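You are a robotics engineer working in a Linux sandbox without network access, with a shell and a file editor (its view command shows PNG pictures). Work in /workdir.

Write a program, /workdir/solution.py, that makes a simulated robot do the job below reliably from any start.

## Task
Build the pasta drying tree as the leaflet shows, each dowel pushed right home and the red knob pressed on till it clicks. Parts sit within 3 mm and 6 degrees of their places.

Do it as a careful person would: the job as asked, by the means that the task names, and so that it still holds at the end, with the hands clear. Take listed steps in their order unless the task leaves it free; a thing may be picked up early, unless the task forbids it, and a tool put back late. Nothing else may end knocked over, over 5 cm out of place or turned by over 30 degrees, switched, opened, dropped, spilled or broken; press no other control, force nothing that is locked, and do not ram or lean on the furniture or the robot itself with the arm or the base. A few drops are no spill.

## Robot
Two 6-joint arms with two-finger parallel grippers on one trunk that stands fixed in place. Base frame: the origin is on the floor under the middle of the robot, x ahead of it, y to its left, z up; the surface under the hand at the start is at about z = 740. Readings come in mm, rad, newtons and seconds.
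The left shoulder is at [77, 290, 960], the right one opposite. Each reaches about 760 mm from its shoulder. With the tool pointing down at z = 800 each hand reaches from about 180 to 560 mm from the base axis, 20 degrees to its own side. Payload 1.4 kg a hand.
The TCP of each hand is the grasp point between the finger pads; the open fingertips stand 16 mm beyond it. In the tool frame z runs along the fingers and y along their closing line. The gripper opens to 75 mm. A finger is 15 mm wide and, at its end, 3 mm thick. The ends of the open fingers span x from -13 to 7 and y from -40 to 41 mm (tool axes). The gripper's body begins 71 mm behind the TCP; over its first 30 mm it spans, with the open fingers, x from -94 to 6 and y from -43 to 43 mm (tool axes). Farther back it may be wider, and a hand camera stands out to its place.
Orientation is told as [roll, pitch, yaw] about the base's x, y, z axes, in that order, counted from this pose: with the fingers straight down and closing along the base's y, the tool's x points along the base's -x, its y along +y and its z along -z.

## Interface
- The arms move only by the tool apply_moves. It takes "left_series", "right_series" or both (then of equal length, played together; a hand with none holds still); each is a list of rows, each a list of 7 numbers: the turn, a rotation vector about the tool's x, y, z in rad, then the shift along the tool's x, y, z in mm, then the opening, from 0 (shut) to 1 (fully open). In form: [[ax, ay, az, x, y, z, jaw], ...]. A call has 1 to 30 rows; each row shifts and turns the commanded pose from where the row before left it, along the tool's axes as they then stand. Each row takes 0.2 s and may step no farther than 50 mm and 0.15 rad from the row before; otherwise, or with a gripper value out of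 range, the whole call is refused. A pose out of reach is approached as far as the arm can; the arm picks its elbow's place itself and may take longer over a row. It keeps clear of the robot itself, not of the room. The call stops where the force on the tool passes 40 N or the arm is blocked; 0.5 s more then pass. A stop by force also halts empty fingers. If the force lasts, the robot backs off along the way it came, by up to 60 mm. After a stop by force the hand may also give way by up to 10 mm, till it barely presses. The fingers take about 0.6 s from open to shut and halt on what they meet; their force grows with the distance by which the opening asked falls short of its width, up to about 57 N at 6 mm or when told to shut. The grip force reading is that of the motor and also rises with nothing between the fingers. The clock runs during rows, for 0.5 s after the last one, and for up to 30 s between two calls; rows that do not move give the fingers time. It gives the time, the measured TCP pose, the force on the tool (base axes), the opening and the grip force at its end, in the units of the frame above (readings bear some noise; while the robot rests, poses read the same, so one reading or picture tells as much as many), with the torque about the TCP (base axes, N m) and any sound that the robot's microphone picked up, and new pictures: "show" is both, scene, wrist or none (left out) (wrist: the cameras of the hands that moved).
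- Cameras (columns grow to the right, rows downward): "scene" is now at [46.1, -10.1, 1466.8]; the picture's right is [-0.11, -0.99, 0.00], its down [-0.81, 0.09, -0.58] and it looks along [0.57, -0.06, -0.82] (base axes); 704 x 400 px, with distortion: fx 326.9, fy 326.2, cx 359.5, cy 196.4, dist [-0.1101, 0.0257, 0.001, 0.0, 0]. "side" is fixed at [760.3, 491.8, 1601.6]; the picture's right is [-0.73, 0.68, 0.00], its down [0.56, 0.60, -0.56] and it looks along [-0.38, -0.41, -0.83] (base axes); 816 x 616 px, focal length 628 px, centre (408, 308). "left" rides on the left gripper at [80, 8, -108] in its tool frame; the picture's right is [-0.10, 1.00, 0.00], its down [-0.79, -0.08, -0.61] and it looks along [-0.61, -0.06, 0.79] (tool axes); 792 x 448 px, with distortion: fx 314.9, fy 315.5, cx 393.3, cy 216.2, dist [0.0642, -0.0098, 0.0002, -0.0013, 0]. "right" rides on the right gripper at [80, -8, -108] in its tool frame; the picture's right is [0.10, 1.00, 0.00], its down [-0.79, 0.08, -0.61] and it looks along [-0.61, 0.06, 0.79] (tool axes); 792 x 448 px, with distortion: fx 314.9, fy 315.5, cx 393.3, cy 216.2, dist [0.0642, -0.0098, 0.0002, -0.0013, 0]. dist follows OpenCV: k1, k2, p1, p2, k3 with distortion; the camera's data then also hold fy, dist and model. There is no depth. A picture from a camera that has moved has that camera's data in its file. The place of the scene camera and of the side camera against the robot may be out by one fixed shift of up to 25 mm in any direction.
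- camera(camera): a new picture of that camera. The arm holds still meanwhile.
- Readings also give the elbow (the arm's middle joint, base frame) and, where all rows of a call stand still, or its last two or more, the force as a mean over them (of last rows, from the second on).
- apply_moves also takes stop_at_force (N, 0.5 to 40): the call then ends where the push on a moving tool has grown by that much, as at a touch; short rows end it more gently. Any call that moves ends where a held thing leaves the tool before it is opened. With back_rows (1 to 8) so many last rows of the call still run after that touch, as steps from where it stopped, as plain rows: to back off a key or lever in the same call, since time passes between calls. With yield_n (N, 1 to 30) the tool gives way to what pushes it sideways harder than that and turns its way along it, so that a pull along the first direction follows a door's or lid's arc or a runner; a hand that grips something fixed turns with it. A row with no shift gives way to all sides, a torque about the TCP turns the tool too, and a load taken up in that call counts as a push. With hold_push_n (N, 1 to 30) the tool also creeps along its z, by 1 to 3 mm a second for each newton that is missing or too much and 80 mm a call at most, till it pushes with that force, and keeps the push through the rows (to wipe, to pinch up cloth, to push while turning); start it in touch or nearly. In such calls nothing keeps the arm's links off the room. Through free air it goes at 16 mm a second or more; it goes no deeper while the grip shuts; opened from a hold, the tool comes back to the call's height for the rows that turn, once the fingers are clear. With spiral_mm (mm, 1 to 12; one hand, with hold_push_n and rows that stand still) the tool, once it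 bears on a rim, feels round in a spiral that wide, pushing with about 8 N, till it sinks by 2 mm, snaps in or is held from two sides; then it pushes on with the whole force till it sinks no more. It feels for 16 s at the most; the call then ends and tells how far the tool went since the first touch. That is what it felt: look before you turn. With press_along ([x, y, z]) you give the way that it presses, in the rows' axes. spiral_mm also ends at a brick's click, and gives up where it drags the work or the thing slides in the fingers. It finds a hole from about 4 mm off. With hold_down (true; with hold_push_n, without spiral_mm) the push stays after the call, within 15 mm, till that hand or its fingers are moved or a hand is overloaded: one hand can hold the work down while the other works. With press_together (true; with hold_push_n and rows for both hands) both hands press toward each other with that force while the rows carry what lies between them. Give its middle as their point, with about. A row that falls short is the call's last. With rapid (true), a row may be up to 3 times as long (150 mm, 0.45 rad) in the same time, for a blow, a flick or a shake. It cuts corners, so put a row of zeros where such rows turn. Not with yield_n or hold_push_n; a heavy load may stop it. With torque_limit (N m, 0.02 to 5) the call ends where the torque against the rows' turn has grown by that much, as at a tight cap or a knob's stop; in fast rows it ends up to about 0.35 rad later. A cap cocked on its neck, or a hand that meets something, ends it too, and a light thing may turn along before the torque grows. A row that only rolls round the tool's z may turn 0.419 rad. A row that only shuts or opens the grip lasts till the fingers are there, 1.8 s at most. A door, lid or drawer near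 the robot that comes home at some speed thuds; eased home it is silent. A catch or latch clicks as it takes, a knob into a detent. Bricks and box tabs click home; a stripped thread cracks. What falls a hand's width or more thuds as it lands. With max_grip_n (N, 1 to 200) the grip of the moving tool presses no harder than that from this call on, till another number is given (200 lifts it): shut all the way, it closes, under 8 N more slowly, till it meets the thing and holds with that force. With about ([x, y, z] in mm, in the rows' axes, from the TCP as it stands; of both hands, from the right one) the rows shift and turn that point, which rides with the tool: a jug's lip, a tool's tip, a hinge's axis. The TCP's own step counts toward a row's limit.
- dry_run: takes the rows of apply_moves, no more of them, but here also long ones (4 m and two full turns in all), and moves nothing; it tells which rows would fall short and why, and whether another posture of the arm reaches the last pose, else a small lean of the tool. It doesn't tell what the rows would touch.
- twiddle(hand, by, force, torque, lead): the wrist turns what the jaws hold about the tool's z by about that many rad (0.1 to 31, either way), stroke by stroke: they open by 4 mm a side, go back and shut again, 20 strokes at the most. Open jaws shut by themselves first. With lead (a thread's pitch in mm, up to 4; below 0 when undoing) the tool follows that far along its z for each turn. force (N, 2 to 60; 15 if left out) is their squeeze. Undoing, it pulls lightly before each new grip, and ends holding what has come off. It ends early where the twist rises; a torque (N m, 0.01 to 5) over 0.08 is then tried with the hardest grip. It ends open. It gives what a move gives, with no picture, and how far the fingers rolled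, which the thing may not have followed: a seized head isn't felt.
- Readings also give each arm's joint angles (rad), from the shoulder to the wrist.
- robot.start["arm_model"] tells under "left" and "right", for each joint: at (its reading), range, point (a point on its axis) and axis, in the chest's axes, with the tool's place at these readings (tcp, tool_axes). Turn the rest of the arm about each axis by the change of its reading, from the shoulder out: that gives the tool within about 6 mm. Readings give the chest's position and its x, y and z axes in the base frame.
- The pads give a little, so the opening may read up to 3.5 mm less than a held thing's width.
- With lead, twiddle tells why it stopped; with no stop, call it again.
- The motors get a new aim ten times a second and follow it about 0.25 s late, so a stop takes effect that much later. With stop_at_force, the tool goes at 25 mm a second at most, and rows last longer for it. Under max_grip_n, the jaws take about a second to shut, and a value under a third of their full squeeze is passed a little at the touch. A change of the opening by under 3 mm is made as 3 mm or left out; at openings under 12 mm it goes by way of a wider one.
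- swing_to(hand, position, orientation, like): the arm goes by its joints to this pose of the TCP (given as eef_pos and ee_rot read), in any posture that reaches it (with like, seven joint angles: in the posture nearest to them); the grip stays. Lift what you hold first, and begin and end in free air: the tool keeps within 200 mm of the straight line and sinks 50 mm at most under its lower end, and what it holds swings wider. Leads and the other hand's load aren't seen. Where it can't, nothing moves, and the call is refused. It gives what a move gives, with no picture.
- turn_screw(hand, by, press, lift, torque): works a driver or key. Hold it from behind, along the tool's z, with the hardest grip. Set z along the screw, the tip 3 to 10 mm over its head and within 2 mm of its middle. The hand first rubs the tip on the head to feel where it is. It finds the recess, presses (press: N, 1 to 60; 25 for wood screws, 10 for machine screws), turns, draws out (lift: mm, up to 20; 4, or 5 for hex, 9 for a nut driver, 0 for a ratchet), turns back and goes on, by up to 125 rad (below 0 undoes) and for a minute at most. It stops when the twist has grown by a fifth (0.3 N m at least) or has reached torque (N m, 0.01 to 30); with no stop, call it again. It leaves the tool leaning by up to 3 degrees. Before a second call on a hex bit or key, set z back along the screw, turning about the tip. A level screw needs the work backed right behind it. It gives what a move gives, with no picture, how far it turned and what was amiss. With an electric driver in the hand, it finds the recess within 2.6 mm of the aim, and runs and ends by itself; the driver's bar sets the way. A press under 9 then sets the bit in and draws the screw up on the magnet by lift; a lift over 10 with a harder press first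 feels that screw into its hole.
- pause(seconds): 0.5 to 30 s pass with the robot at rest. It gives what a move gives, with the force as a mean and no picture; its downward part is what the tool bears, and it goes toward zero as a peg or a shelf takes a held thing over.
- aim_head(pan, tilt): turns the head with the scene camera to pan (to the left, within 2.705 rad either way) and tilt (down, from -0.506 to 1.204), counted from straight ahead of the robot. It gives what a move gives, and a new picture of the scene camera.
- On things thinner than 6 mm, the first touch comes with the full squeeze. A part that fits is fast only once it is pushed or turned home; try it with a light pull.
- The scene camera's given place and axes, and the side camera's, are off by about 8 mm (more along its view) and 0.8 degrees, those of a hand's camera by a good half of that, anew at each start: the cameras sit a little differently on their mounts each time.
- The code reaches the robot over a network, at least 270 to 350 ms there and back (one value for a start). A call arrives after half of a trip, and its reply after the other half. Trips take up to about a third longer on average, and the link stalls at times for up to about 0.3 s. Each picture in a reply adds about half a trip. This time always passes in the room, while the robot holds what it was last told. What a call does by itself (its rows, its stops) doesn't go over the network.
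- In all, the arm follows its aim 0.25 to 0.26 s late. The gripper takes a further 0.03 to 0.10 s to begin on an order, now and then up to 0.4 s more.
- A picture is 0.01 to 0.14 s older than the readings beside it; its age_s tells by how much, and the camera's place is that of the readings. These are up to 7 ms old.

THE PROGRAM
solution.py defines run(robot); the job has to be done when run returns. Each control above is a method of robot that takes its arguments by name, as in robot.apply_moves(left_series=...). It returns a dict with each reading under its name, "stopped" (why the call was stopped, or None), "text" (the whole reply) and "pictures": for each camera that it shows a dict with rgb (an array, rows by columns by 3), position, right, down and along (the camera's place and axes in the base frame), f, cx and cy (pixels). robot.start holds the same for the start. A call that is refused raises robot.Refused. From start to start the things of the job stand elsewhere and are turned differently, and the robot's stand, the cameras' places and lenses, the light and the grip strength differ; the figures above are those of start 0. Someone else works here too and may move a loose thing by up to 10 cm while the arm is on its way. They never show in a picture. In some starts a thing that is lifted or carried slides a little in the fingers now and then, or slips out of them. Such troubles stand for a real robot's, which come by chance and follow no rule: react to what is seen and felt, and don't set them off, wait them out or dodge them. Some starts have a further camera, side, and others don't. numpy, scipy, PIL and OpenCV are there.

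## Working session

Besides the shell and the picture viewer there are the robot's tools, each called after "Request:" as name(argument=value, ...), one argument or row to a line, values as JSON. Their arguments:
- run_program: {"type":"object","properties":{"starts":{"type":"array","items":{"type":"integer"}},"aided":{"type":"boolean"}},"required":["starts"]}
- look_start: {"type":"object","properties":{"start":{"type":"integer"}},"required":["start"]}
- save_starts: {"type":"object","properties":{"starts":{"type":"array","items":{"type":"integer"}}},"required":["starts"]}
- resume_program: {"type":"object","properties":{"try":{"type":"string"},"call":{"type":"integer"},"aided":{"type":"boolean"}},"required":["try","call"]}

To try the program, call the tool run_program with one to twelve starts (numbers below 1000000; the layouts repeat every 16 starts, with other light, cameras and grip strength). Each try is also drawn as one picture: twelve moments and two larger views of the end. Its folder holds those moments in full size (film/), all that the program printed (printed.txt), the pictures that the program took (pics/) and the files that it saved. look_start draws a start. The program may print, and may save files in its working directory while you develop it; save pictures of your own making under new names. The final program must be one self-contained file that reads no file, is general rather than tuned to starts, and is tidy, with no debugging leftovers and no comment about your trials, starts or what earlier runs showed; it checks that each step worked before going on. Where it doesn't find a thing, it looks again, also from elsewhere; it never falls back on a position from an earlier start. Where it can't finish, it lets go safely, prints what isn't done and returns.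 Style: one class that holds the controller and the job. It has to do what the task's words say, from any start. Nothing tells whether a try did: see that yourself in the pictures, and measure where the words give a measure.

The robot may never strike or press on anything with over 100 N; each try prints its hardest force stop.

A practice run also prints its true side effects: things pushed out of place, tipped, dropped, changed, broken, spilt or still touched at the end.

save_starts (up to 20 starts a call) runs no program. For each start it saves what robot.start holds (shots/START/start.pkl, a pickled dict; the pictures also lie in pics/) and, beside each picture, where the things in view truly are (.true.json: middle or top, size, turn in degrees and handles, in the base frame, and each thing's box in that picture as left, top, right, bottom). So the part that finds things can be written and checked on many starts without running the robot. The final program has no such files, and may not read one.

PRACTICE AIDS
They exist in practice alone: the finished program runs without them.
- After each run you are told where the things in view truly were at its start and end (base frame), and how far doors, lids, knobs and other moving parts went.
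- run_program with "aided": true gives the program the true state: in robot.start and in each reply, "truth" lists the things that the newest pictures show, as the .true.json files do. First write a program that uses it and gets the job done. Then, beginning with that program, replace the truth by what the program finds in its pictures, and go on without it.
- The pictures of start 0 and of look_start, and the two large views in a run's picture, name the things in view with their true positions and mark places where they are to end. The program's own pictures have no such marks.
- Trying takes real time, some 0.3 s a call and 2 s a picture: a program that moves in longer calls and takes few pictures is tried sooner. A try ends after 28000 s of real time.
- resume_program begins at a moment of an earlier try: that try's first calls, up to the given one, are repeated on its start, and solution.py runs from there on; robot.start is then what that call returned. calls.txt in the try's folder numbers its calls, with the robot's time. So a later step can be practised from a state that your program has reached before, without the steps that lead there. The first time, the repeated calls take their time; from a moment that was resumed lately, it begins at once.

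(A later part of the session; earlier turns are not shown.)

```bash
cd /workdir; ls; ls dev; cp dev/solution_v5.py /workdir/solution.py; wc -l solution.py dev/src/*; diff -r dev/src dev/src_v5 | head -300
```

```text
dev
pics
runs
shots
solution.py
start0
armdraw.py
base.py
build.sh
cal.pkl
cal2.pkl
cal3.py
debug.py
dims.py
dry.py
dry2.py
dry3.py
dry4.py
dry5.py
dry6.py
ed.py
entries.py
entries2.py
fake.py
fake2.py
fake3.py
fake_lying.py
fin.py
fingerfit.py
fingerfit2.py
fitlib.py
fk.sh
forces.py
hist.py
hook.py
kin.py
knobfit.py
knobtest.py
last.sh
lay.py
main.py
mem.py
mem2.py
mon.sh
mon.txt
mont.py
mounts.pkl
multi.py
off.py
pair.py
replay.py
rs.sh
script.py
script_dowel.py
script_drop.py
script_drop2.py
script_mount.py
script_push.py
script_run.py
slid.pkl
slid.py
slid1.py
slid2.py
solution_v5.py
src
src_v1
src_v2
src_v3
src_v4
src_v5
survey_test.py
t.py
t2.py
t3.py
t4.py
verd.pkl
verd.py
verd2.py
vis.py
zoom.py
  1927 solution.py
   108 dev/src/10_geometry.py
   100 dev/src/20_robot.py
   215 dev/src/30_shapes.py
   148 dev/src/40_pictures.py
   332 dev/src/50_filter.py
   194 dev/src/55_survey.py
   207 dev/src/60_motion.py
   108 dev/src/70_steps.py
   213 dev/src/75_carry.py
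   197 dev/src/80_join.py
   123 dev/src/85_job.py
     3 dev/src/90_run.py
  3875 total
diff -r dev/src/30_shapes.py dev/src_v5/30_shapes.py
155d154
< ROLLED = shift(z=12.4) @ spin(Y, -8.4 * DEGREE) @ LAID   # the knob on its side
185,186c184,185
<     pitches = np.arange(-100, 101, 5)
<     return grips((0, 0, KNOB_CENTRE), pitches, 0, 31, ((pitches - 20) / 40) ** 2, weak=np.abs(pitches - 10) > 50)
---
>     pitches = np.arange(-40, 61, 5)
>     return grips((0, 0, KNOB_CENTRE), pitches, 0, 31, ((pitches - 20) / 40) ** 2)
diff -r dev/src/50_filter.py dev/src_v5/50_filter.py
307,319d306
<     def likenesses(self, name):
<         """The turns of a part that cannot be told apart from afar: a post's sides and ends, the ways a knob may lie."""
<         pose, ball = self.pose(name), shift(z=KNOB_CENTRE)
<         if name == 'knob':
<             rolled = spin(Z, np.arange(0, 360, 6) * DEGREE) @ frame(axes=ROLLED[:3, :3])
<             return inverse(pose) @ frame((pose @ ball)[:3, 3]) @ np.vstack([frame()[None], rolled]) @ inverse(ball)
<         if name not in POSTS:
<             return frame()[None]
<         if stands(pose):
<             return spin(Z, np.arange(0, 360, 4) * DEGREE)
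<         shifts, rolls = mesh(np.arange(-30, 31, 2), np.arange(0, 360, 45) * DEGREE)
<         return np.vstack([flip @ shift(z=shifts) @ spin(Z, rolls) for flip in (frame(), end_for_end(KINDS[name]))])
< 
321,322c308,312
<         """Finds from its finer edges and its holes how a part is turned."""
<         thing, turns = KINDS[name], self.likenesses(name)
---
>         """Finds from its tenon or its holes how a post is turned, and which way round it lies if it has fallen over."""
>         thing, turns = KINDS[name], spin(Z, np.arange(0, 360, 4) * DEGREE)
>         if not stands(self.pose(name)):
>             shifts, rolls = mesh(np.arange(-30, 31, 2), np.arange(0, 360, 45) * DEGREE)
>             turns = np.vstack([flip @ shift(z=shifts) @ spin(Z, rolls) for flip in (frame(), end_for_end(thing))])
diff -r dev/src/55_survey.py dev/src_v5/55_survey.py
69,70c69,70
<     def spot(self, name, pose, view, fallen=False):
<         """Enters a thing at a pose from a picture, so that it shares that camera's error. A fallen one may lean on another."""
---
>     def spot(self, name, pose, view, flat=True):
>         """Enters a thing at a pose from a picture, so that it shares that camera's error. Unless flat, it may lean on something."""
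77,78c77,79
<         leans = (fallen or name in self.dropped) and self.clearance(place_balls(pose, thing.balls), self.layout(name)) < 6
<         self.rest(name, self.pose(name), 15 if leans else 0.2)
---
>         if name in POSTS and not stands(pose):
>             flat = self.clearance(place_balls(pose, thing.balls), self.layout(name)) > 3
>         self.rest(name, self.pose(name), 0.2 if flat else 16 if name in POSTS else 12)
86,93d86
<     def bed(self, name):
<         """Tells the filter that a thing touches the table, unless it was seen to lie on something else."""
<         pose = self.pose(name)
<         height = carry(pose, KINDS[name].fine.points)[:, 2].min() - TABLE
<         if height < 10:
<             self.loosen(name, spread(abs(height), 0))
<             self.rest(name, shift(z=-height) @ pose, 0.3)
< 
181c174
<             found[name], middle, fallen = poses[0], carry(poses[0], DOWEL.middle), False
---
>             found[name], middle, flat = poses[0], carry(poses[0], DOWEL.middle), True
184c177
<                 fallen = abs(on_rack[0, 2]) < 0.99 or np.any(np.abs(carry(on_rack, DOWEL.middle)[:2]) > (40, 160))
---
>                 flat = abs(on_rack[0, 2]) > 0.99 and np.all(np.abs(carry(on_rack, DOWEL.middle)[:2]) < (40, 160))
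186c179
<             self.spot(name, frame(fallen * ray * (5 - RACK_HEIGHT) / ray[2]) @ poses[0], view, fallen)
---
>             self.spot(name, frame(ray * (0 if flat else (5 - RACK_HEIGHT) / ray[2])) @ poses[0], view, flat)
diff -r dev/src/70_steps.py dev/src_v5/70_steps.py
58c58
<                 if name in (*POSTS, *self.dropped) and seen.get(name, 0) > FOUND:
---
>                 if name in POSTS and seen.get(name, 0) > FOUND:
60d59
<                     self.bed(name)
79,81c78,80
<         """Those of the named things that did not show. The parts of the tree are judged as one."""
<         tree = {name: seen[name] for name in ('foot', *self.placed) if name in seen}
<         return [name for name in names if (np.mean([*tree.values()]) if name in tree else seen.get(name, 1)) <= FOUND]
---
>         """Those of the named things that did not show. The parts of the tree vouch for one another."""
>         tree = {name: seen[name] > FOUND for name in ('foot', *self.placed) if name in seen}
>         return [name for name in names if seen.get(name, 1) <= FOUND and not (name in tree and np.mean([*tree.values()]) >= 0.5)]
diff -r dev/src/75_carry.py dev/src_v5/75_carry.py
153c153
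<         """Moves a thing to a free place. A fallen post or knob is stood up, or else turned so that it can be."""
---
>         """Moves a thing to a free place. A fallen post is stood up, or else turned so that it can be."""
158,159d157
<         if name == 'knob' and not stands(now):
<             stances.append(ROLLED)
diff -r dev/src/80_join.py dev/src_v5/80_join.py
181c181
<         """A loose dowel that the pushing hand can take: one that has fallen, or else the nearest."""
---
>         """The nearest of the loose dowels that the pushing hand can take."""
183c183
<                        key=lambda name: (name not in self.dropped, length(carry(self.pose(name), DOWEL.middle) - SHOULDER[PUSHER])))
---
>                        key=lambda name: length(carry(self.pose(name), DOWEL.middle) - SHOULDER[PUSHER]))
diff -r dev/src/85_job.py dev/src_v5/85_job.py
19c19
<             if name in DOWELS and name not in self.dropped and pose[2, 3] > TABLE + RACK_HEIGHT - 5:
---
>             if name in DOWELS and pose[2, 3] > TABLE + RACK_HEIGHT - 5:
```

```bash
cd /workdir/dev; cat src/10_geometry.py src/20_robot.py src/30_shapes.py
```

```text
"""Builds the pasta drying tree with two soft arms.

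One Kalman filter holds the places of the parts together with the errors of the arms and cameras, and is
fed with the edges that the cameras see. Lengths are in mm, angles in rad, poses are 4 x 4 matrices.
"""

import re
from functools import partial
from types import SimpleNamespace as Box

import cv2
import numpy as np
from scipy.spatial import ConvexHull
from scipy.spatial.transform import Rotation

# ---------------------------------------------------------------------------------------------- poses

X, Y, Z = np.eye(3)
DEGREE = np.pi / 180


def length(vectors):
    return np.linalg.norm(vectors, axis=-1)


def unit(vectors):
    return vectors / np.maximum(length(vectors), 1e-12)[..., None]


def frame(at=(0, 0, 0), axes=np.eye(3)):
    """A pose, or a stack of poses, from its origin and its axes (as columns)."""
    pose = np.zeros(np.broadcast_shapes(np.shape(at)[:-1], np.shape(axes)[:-2]) + (4, 4))
    pose[..., :3, :3], pose[..., :3, 3], pose[..., 3, 3] = axes, at, 1
    return pose


def shift(x=0.0, y=0.0, z=0.0):
    return frame(np.stack(np.broadcast_arrays(x, y, z), -1))


def spin(axis, angle):
    vectors = np.multiply.outer(angle, axis)
    return frame(axes=Rotation.from_rotvec(vectors.reshape(-1, 3)).as_matrix().reshape(vectors.shape + (3,)))


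def twist(six):
    return frame(six[:3], cv2.Rodrigues(np.array(six[3:], float))[0])


def twist_of(pose):
    return np.r_[pose[:3, 3], Rotation.from_matrix(pose[:3, :3]).as_rotvec()]


def inverse(pose):
    back = np.swapaxes(pose[..., :3, :3], -1, -2)
    return frame(-(back @ pose[..., :3, 3:])[..., 0], back)


def carry(pose, points):
    moved = np.atleast_2d(points) @ np.swapaxes(pose[..., :3, :3], -1, -2) + pose[..., None, :3, 3]
    return moved[..., 0, :] if np.ndim(points) == 1 else moved


def adjoint(pose):
    """Turns a small motion along a pose's own axes into one along its parent's."""
    axes = pose[:3, :3]
    return np.block([[axes, np.cross(pose[:3, 3], axes.T).T], [np.zeros((3, 3)), axes]])


def glide(start, end, shares):
    """Poses on the straight way between two poses."""
    step = twist_of(inverse(start) @ end)
    return np.array([start @ twist(step * share) for share in shares])


def stands(pose):
    return pose[2, 2] > 0.7


def heading(vector):
    return np.arctan2(vector[..., 1], vector[..., 0])


def wrapped(angle, period=2 * np.pi):
    return (angle + period / 2) % period - period / 2


def mesh(*ranges):
    """All combinations of the given values, one flat array for each."""
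    return [values.ravel() for values in np.meshgrid(*ranges, indexing='ij')]


def spread(shifts, degrees):
    """The covariance of a pose from its standard deviations."""
    return np.diag(np.r_[np.broadcast_to(shifts, 3), np.broadcast_to(degrees, 3) * DEGREE] ** 2)


def level_spread(pose, shifts, degrees):
    """The covariance of a pose from its standard deviations along and about the base's axes."""
    turn = adjoint(frame(axes=pose[:3, :3].T))
    return turn @ spread(shifts, degrees) @ turn.T


def hand_down(pitch=0.0, yaw=0.0):
    """The hand's attitude with the fingers down, then tipped forward by pitch and turned by yaw."""
    return spin(Z, yaw) @ spin(Y, np.pi - np.asarray(pitch))


# ---------------------------------------------------------------------------------------------- the robot

HANDS = ('left', 'right')
OTHER = {'left': 'right', 'right': 'left'}
SHOULDER = {'left': np.array([60.0, 300.0, 960.0]), 'right': np.array([60.0, -300.0, 960.0])}
HIP, UPPER_ARM, FOREARM, CRANK, WRIST = 20.0, 264.0, 252.3, 0.2402, 74.0
WRIST_TO_TCP = np.array([44.0, 0.0, 166.3])
JOINT_LOW = np.array([-2.3, -1.45, 0.5, -1.5, -1.3, -2.0])
JOINT_HIGH = np.array([2.3, 2.0, 2.9, 1.5, 1.3, 2.0])
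JOINT_STIFFNESS = np.array([80.0, 80.0, 80.0, 10.0, 10.0, 10.0]) * 1000   # N mm per rad
JOINT_FRICTION = np.array([2.5, 3.5, 3.5, 3.0, 3.0, 3.0]) / 1000          # rad by which a joint trails its aim
JOINT_LEVER = np.array([450.0, 450.0, 350.0, 250.0, 200.0, 150.0])        # mm of travel per rad, roughly
FULL_GAP = 75.0
ARM_GUARD = 26.0                                                          # the robot keeps its arms this far apart
PARK = {'left': shift(200, 480, 1000) @ hand_down(0.2, 0.9), 'right': shift(200, -480, 1000) @ hand_down(0.2, -0.9)}
ROBOT_PLATE = (shift(-38, 0, 845), np.array([200.0, 430.0, 35.0]))
ARM_FOOT = np.array([62.0, 62.0, 60.0])
ROBOT_MAST = (shift(-20, 0, 1200), np.array([70.0, 70.0, 340.0]))

# The left finger in the tool frame, with y counted from the pad: cross sections, and the edges that its camera sees.
FINGER_SECTIONS = ([(6.3, -0.9, 17), (6.3, 2.3, 17), (-3, -0.6, 17), (-3, 2.3, 17)],
                   [(6.3, 0.9, -13), (6.3, 7.5, -13), (-30, 0.8, -13), (-30, 7.5, -13)],
                   [(6.4, 3.7, -62), (6.4, 24, -52), (6.4, 24, -62), (-75, 3.7, -62), (-75, 24, -62)])
FINGER_EDGES = (((6.3, -0.69, 13.8), (6.38, 2.81, -45.3)), ((-6.2, -0.37, 12.6), (-36.8, 1.23, -20.9)),
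                ((6.1, 2.86, 13.1), (6.19, 7.0, -10.1)), ((6.22, 8.32, -14.9), (6.53, 22.8, -50.0)))
# Balls (x, y, z, radius) that fill one finger, and the rest of the hand with its camera.
FINGER_BALLS = np.array([(2, 1, 12.5, 4.5), (-1, 2, 3, 8), (-3, 4, -12, 10), (-20, 4, -13, 9), (-7, 8, -33, 14),
                         (-35, 8, -35, 14), (-10, 12, -52, 16), (-40, 12, -54, 16)], float)
HAND_BALLS = np.array([(x, y, -86, 27) for x in (-70, -44, -18) for y in (-32, 0, 32)]
                      + [(-44, 0, -128, 38), (-44, 0, -166, 42), (82, 0, -115, 25), (35, 0, -118, 22)], float)
# Balls that fill the upper arm, the forearm and the wrist with its motor, each in the frame of its link.
LINK_BALLS = (np.array([(0, 0, 106, 45), (0, 0, 185, 45)], float),
              np.array([(0, 0, 0, 55), (0, 0, 63, 48), (0, 0, 126, 42), (0, 0, 189, 40)], float),
              np.array([(0, 0, 0, 45), (-62, 0, 48, 36), (-62, 0, 74, 38)], float))


def arm_at(hand, joints):
    """The tool's pose, and a point on and the direction of each joint's axis, for one or many postures."""
    swing, shoulder, elbow, nod, wag, roll = np.moveaxis(joints, -1, 0)
    links = [frame(SHOULDER[hand]) @ spin(Z, swing)]
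    links.append(links[-1] @ shift(x=HIP) @ spin(Y, shoulder))
    links.append(links[-1] @ shift(z=UPPER_ARM) @ spin(Y, elbow - CRANK))
    links.append(links[-1] @ shift(z=FOREARM) @ spin(Y, nod + CRANK))
    links.append(links[-1] @ shift(z=WRIST) @ spin(X, wag))
    links.append(links[-1] @ spin(Z, roll))
    return Box(tool=links[-1] @ frame(WRIST_TO_TCP), links=links, points=np.stack([link[..., :3, 3] for link in links], -2),
               axes=np.stack([link[..., :3, k] for link, k in zip(links, (2, 1, 1, 1, 0, 2))], -2))


def joints_at(hand, tool):
    """The elbow-up posture for one or many tool poses; a pose beyond reach gives a stretched elbow."""
    wrist = carry(tool, -WRIST_TO_TCP) - SHOULDER[hand]
    swing = heading(wrist)
    axes = spin(Z, -swing) @ tool
    pitch = np.arctan2(axes[..., 0, 2], axes[..., 2, 2]) % (2 * np.pi)
    out = length(wrist[..., :2]) - HIP - WRIST * np.sin(pitch)
    up = wrist[..., 2] - WRIST * np.cos(pitch)
    bend = np.arccos(np.clip((out ** 2 + up ** 2 - UPPER_ARM ** 2 - FOREARM ** 2) / (2 * UPPER_ARM * FOREARM), -1, 1))
    shoulder = np.arctan2(out, up) - np.arctan2(FOREARM * np.sin(bend), UPPER_ARM + FOREARM * np.cos(bend))
    return np.stack([swing, shoulder, bend + CRANK, pitch - shoulder - bend - CRANK,
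                     -np.arcsin(np.clip(axes[..., 1, 2], -1, 1)), np.arctan2(axes[..., 1, 0], axes[..., 1, 1])], -1)


def leeway(joints):
    """The least distance of any joint from its limit; below 0 the posture is out of reach."""
    return np.minimum(joints - JOINT_LOW, JOINT_HIGH - joints).min(-1)


def strain(joints):
    """A cost that prefers postures with a straight wrist and room to spare."""
    return 0.6 * joints[..., 4] ** 2 + 0.25 * joints[..., 5] ** 2 + 12 * np.clip(0.2 - leeway(joints), 0, None)


def place_balls(pose, balls):
    centres = carry(pose, balls[:, :3])
    return np.concatenate([centres, np.broadcast_to(balls[:, 3:], centres.shape[:-1] + (1,))], -1)


def finger_balls(gap):
    return np.vstack([(FINGER_BALLS + (0, gap / 2, 0, 0)) * (1, side, 1, 1) for side in (-1, 1)])


def hand_balls(tool, gap):
    return place_balls(tool, np.vstack([finger_balls(gap), HAND_BALLS]))


def link_balls(arm):
    return np.concatenate([place_balls(link, balls) for link, balls in zip(arm.links[1:], LINK_BALLS)], -2)


def gap_to_box(balls, pose, half):
    beyond = np.abs((balls[..., :3] - pose[:3, 3]) @ pose[:3, :3]) - half
    return (length(np.maximum(beyond, 0)) + np.minimum(beyond.max(-1), 0) - balls[..., 3]).min(-1)


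def gap_to_balls(balls, others):
    square = (balls[..., :3] ** 2).sum(-1)[..., None] + (others[:, :3] ** 2).sum(-1) - 2 * balls[..., :3] @ others[:, :3].T
    return (np.sqrt(np.maximum(square, 0)) - balls[..., 3:] - others[:, 3]).min((-1, -2))


# ---------------------------------------------------------------------------------------------- the parts

def slab(x0, x1, y0, y1, z0, z1):
    return np.column_stack(mesh((x0, x1), (y0, y1), (z0, z1))).astype(float)


def tenon(z0, z1):
    return np.vstack([slab(-12, 12, -8, 8, z0, z1 - 2), slab(-10, 10, -6, 6, z1, z1)])


def lathe(profile, sides):
    angles = (np.arange(sides) + 0.5) * 2 * np.pi / sides
    return np.vstack([np.c_[r * np.cos(angles), r * np.sin(angles), np.full(sides, z)] for r, z in profile])


def octagon(height):
    radius = 20 / np.cos(np.pi / 8)
    return lathe([(radius, 0), (radius, height)], 8)


def planes_of(corners):
    return np.unique(np.round(ConvexHull(corners).equations, 5), axis=0)


def within(solids, points, margin=0.0):
    inside = [(points @ planes[:, :3].T + planes[:, 3]).max(1) < margin for planes in solids]
    return np.any([np.zeros(len(points), bool)] + inside, 0)


def edge_rows(corners, step):
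    """Samples along the edges of a convex piece: point, tangent, and the normals of the two faces."""
    corners = np.unique(np.round(corners, 6), axis=0)
    hull, rows = ConvexHull(corners), []
    for face, neighbours in enumerate(hull.neighbors):
        for corner, other in enumerate(neighbours):
            first, second = hull.equations[[face, other], :3]
            if other > face and first @ second < 0.9999:
                a, b = corners[np.delete(hull.simplices[face], corner)]
                count = max(1, round(length(b - a) / step))
                rows += [(a + (b - a) * (k + 0.5) / count, unit(b - a), first, second) for k in range(count)]
    return np.array(rows)


def mark_rows(points, tangents, normal):
    """Samples of a line that is drawn on a face."""
    return np.stack(np.broadcast_arrays(points, unit(tangents), normal, normal), 1)


def shape(pieces, step=3.0, marks=()):
    """A body of convex pieces: its solids, and samples of all edges but the seams between the pieces."""
    solids, kept = [planes_of(piece) for piece in pieces], list(marks)
    for k, piece in enumerate(pieces):
        rows, others = edge_rows(piece, step), solids[:k] + solids[k + 1:]
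        keep = ~within(others, rows[:, 0] + 0.02 * (rows[:, 2] + rows[:, 3]))
        for near, far in ((2, 3), (3, 2)):
            normal = rows[:, near].copy()
            onward = rows[:, 0] + 0.05 * unit(rows[:, far] - normal * np.sum(normal * rows[:, far], 1, keepdims=True))
            below, above = within(others, onward - 0.02 * normal), within(others, onward + 0.02 * normal)
            keep &= above | ~below
            rows[below & above, far] = normal[below & above]
        kept.append(rows[keep])
    points, tangents, first, second = np.swapaxes(np.concatenate(kept), 0, 1)
    bend = np.sum(first * second, 1)
    return Box(solids=solids, points=points, tangents=tangents, first=first, second=second,
               smooth=(bend > 0.8) & (bend < 0.9999), sunk=1.7 * within(solids, points + 0.1 * unit(first + second)))


def kind(label, pieces, bulk, step=3.0, marks=(), pits=(), twins=frame()[None], tracked=True, lean=0.0):
    """A kind of thing.

    bulk: boxes round it, the main one first. pits: the mouths of its dark holes. twins: turns that leave it as it is.
    """
    boxes = [(frame((corners.max(0) + corners.min(0)) / 2), np.ptp(corners, axis=0) / 2) for corners in bulk]
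    balls = []
    for pose, half in boxes:
        radius = half.min()
        places = mesh(*[np.linspace(radius - h, h - radius, int(np.ceil(min(h / radius, 12)))) for h in half])
        balls += [(*centre, radius) for centre in np.column_stack(places) + pose[:3, 3]]
    boxes = [(spin(Y, lean) @ pose, half) for pose, half in boxes]
    pieces = [carry(spin(Y, lean), piece) for piece in pieces]
    return Box(label=label, fine=shape(pieces, step, marks), rough=shape(bulk[:1], max(step, boxes[0][1].max() / 7)),
               boxes=boxes, balls=np.array(balls), middle=boxes[0][0][:3, 3], pits=pits, twins=twins, tracked=tracked,
               pitch=np.clip(np.median(boxes[0][1]) / 3, 4, 12))


def end_for_end(thing):
    return frame(thing.middle) @ spin(X, np.pi) @ frame(-thing.middle)


def rim_of(mouth):
    """The dark rim of a countersunk hole."""
    angles = np.arange(16) * np.pi / 8
    ring = np.c_[np.cos(angles), np.sin(angles), 0 * angles] @ mouth[:3, :3].T
    return mark_rows(carry(mouth, -Z) + 5.3 * ring, np.cross(mouth[:3, 2], ring), mouth[:3, 2])


def gripper_solids(gap):
    pieces = [slab(62, 102, -20, 20, -140, -90), slab(-80, -8, -36, 36, -210, -120), slab(-94, 6.4, -50, 50, -120, -61)]
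    for side in (-1, 1):
        pieces += [(np.array(a + b) + (0, gap / 2, 0)) * (1, side, 1) for a, b in zip(FINGER_SECTIONS, FINGER_SECTIONS[1:])]
    return [planes_of(piece) for piece in pieces]


def finger_marks(gap):
    rows = []
    for side in (-1, 1):
        for ends in FINGER_EDGES:
            a, b = (np.array(ends) + (0, gap / 2, 0)) * (1, side, 1)
            rows.append(mark_rows(np.linspace(a, b, 16), b - a, X))
    return shape([], marks=rows)


# Each part has its origin at the middle of the end that goes on first, and is pushed home against its z.
TABLE = 740.0
BAR_HEIGHT, PLAIN_HEIGHT, DRILLED_HEIGHT, KNOB_CENTRE = 30.0, 95.0, 165.0, 21.5
DOWEL_LENGTH, HOLE_DEPTH, RACK_HEIGHT = 190.0, 30.0, 21.0
FLIP = spin(Z, np.pi)
SPINS = spin(Z, np.arange(0, 360, 15) * DEGREE)
LAID = spin(Y, np.pi / 2) @ spin(Z, np.pi)   # takes z to x, and x up
MOUTHS = np.array([spin(Z, (k - 2) * np.pi / 4) @ shift(20, 0, 45 + 15 * k) @ LAID for k in range(8)])
MORTISE = spin(X, np.pi)
DOWEL_SEATS = MOUTHS @ shift(z=-HOLE_DEPTH)
KNOB_PROFILE = [(15.5 * np.cos(a), KNOB_CENTRE + 15.5 * np.sin(a)) for a in np.arange(-45, 90, 15) * DEGREE]

FOOT = kind('foot bar', [slab(-140, -25.3, -25, 25, 0, 30), slab(25.3, 140, -25, 25, 0, 30),
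                         slab(-25.3, 25.3, -25, 25, 0, 15), tenon(15, 56)],
            [slab(-140, 140, -25, 25, 0, 30), slab(-12, 12, -8, 8, 30, 56)])
CROSS = kind('cross bar', [carry(turn, piece) for turn in (frame(), FLIP) for piece in (
                 slab(-25, 25, 25.4, 140, 0, 30),
                 np.vstack([slab(-25, 25, 8.25, 25.4, 15, 29), slab(-25, 25, 9.25, 25.4, 30, 30)]),
                 np.vstack([slab(12.3, 25, -9.25, 9.25, 15, 29), slab(13.3, 25, -9.25, 9.25, 30, 30)]))],
             [slab(-25, 25, -140, 140, 0, 30)], pits=[shift(z=30)])
PLAIN = kind('plain post', [octagon(PLAIN_HEIGHT), tenon(PLAIN_HEIGHT, 121)],
             [slab(-19, 19, -19, 19, 0, 102), slab(-12, 12, -8, 8, 102, 121)], 2.0, pits=[MORTISE])
DRILLED = kind('drilled post', [octagon(DRILLED_HEIGHT), lathe([(5, DRILLED_HEIGHT), (5, 176), (4, 177)], 24)],
               [slab(-19, 19, -19, 19, 0, DRILLED_HEIGHT), slab(-5, 5, -5, 5, DRILLED_HEIGHT, 177)], 2.0,
               [rim_of(mouth) for mouth in MOUTHS], [MORTISE, *MOUTHS])
DOWEL = kind('dowel', [lathe([(3.5, 0), (5, 1.5), (5, DOWEL_LENGTH - 1.5), (3.5, DOWEL_LENGTH)], 24)],
             [slab(-4.5, 4.5, -4.5, 4.5, 0, DOWEL_LENGTH)],
             twins=np.vstack([SPINS, shift(z=DOWEL_LENGTH) @ spin(X, np.pi) @ SPINS]))
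KNOB = kind('knob', [lathe(KNOB_PROFILE, 32), lathe([(12.5, 0), (12.5, 11)], 32)], [slab(-13, 13, -13, 13, 4, 35)], twins=SPINS)
RACK = kind('dowel rest', [slab(-72, 72, -154, 154, 0, 6)], [slab(-72, 72, -154, 154, 0, 7), slab(-75, -57, -154, 154, 7, 25),
                                                           slab(57, 75, -154, 154, 7, 25)], 20.0, tracked=False)
LEAFLET = kind('leaflet', [slab(0, 4, -220, 220, 0, 310)], [slab(0, 40, -230, 230, 0, 315)], 20.0,
               tracked=False, lean=28 * DEGREE)
LINK_SOLIDS = [[planes_of(box)] for box in 2 * [slab(-50, 50, -50, 50, -40, 300)] + [slab(-92, 40, -38, 38, -40, 108)]]
BARS, POSTS = ('foot', 'cross'), ('plain', 'drilled')
DOWELS = [f'dowel {k + 1}' for k in range(8)]
KINDS = {'foot': FOOT, 'cross': CROSS, 'drilled': DRILLED, 'plain': PLAIN, 'knob': KNOB,
         **dict.fromkeys(DOWELS, DOWEL), 'rack': RACK, 'leaflet': LEAFLET}
# Ways in which a part may rest, each with the turns (degrees) at which it is looked for.
FLAT = (frame(), np.arange(0, 180, 4))
STANDING = (frame(), np.arange(0, 90, 30))
TOPPLED = (shift(z=20) @ LAID, np.arange(0, 180, 4))
ROLLED = shift(z=12.4) @ spin(Y, -8.4 * DEGREE) @ LAID   # the knob on its side
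ON_RACK = (shift(z=RACK_HEIGHT) @ LAID, np.arange(0, 180, 3))
STAND_OFF, LIFT = 55.0, 40.0


def grips(points, pitches, yaws, widths, costs, base=frame(), weak=False):
    """Poses of the hand on a part: the pads at each point, the hand tipped and turned by so many degrees."""
    poses = base @ frame(points) @ hand_down(pitches * DEGREE, yaws * DEGREE) @ shift(z=-5)
    return Box(poses=poses, widths=widths + 0 * costs, weak=weak + 0 * costs, costs=costs + 3.0 * weak,
               opening=min(FULL_GAP, np.max(widths) + 24))


def foot_grips():
    pitches, yaws = mesh(np.arange(-26, 56, 8), np.arange(0, 360, 90))
    return grips((0, 0, 46), pitches, yaws, np.where(yaws % 180, 24, 16), (pitches / 45) ** 2 + 0.2 * (yaws % 180 > 0))


def cross_grips():
    places, pitches, yaws = mesh((-115, -85, -60, -46, 46, 60, 85, 115), np.arange(-30, 51, 10), (90, 270))
    return grips(np.c_[0 * places, places, 0 * places + 18], pitches, yaws, 50, (places / 55) ** 2 + (pitches / 45) ** 2)


def post_grips(height):
    """From above near the top; from the side, as for a post that lies, near the middle."""
    depths, pitches, yaws = mesh((16, 32, 48, 72), (-128, -108, -88, -72, *range(-32, 66, 8), 88), np.arange(0, 360, 45))
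    costs = np.minimum(((pitches - 15) / 40) ** 2, 4) + np.abs(depths - np.where(np.abs(pitches) > 44, height / 2, 32)) / 60
    return grips(np.outer(height - depths, Z), pitches, yaws, 40, costs)


def knob_grips():
    pitches = np.arange(-100, 101, 5)
    return grips((0, 0, KNOB_CENTRE), pitches, 0, 31, ((pitches - 20) / 40) ** 2, weak=np.abs(pitches - 10) > 50)


def dowel_grips():
    places, heights, pitches = mesh((115, 125, 135, 175), (2, 9), np.arange(10, 51, 5))
    costs = ((pitches - 50) / 40) ** 2 + ((places - 135) / 40) ** 2 + 1.0 * (heights > 2)
    return grips(np.c_[places, 0 * places, heights], pitches, 180, 10, costs, inverse(LAID), (heights > 2) | (pitches < 20))


def steadying_grips(holes):
    """Grips on the drilled post level with one of these holes, from behind it and to one side."""
    holes, rises, pitches = mesh(holes, (0, 8), np.arange(36, 69, 8))
    costs = ((pitches - 68) / 30) ** 2 + 0.3 * (rises == 0)
    return grips(np.outer(MOUTHS[holes, 2, 3] + rises, Z), pitches, heading(MOUTHS[holes, :3, 2]) / DEGREE - 45, 40, costs)


GRIPS = {'foot': foot_grips(), 'cross': cross_grips(), 'plain': post_grips(PLAIN_HEIGHT), 'drilled': post_grips(DRILLED_HEIGHT),
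         'knob': knob_grips(), **dict.fromkeys(DOWELS, dowel_grips())}

# How the parts join: on what, in which of these seats, how deep, how close and how much too high to aim,
# the least force of the last push, and how much they wobble afterwards.
HALF_TURNS = np.array([frame(), FLIP])
JOINS = {'cross': Box(base='foot', seats=HALF_TURNS, depth=41.0, play=1.2, high=0.0, firm=8.0, wobble=0.3),
         'plain': Box(base='foot', seats=shift(z=BAR_HEIGHT) @ HALF_TURNS, depth=26.0, play=1.1, high=0.0, firm=8.0, wobble=1.0),
         'drilled': Box(base='plain', seats=shift(z=PLAIN_HEIGHT) @ HALF_TURNS, depth=26.0, play=1.1, high=0.0, firm=8.0, wobble=1.0),
         'knob': Box(base='drilled', seats=shift(z=DRILLED_HEIGHT) @ SPINS, depth=12.0, play=0.8, high=0.0, firm=8.0, wobble=0.3)}
DOWEL_JOINS = [Box(base='drilled', seats=seat @ SPINS, depth=HOLE_DEPTH, play=0.9, high=0.6, firm=19.0, wobble=0.4)
               for seat in DOWEL_SEATS]
```

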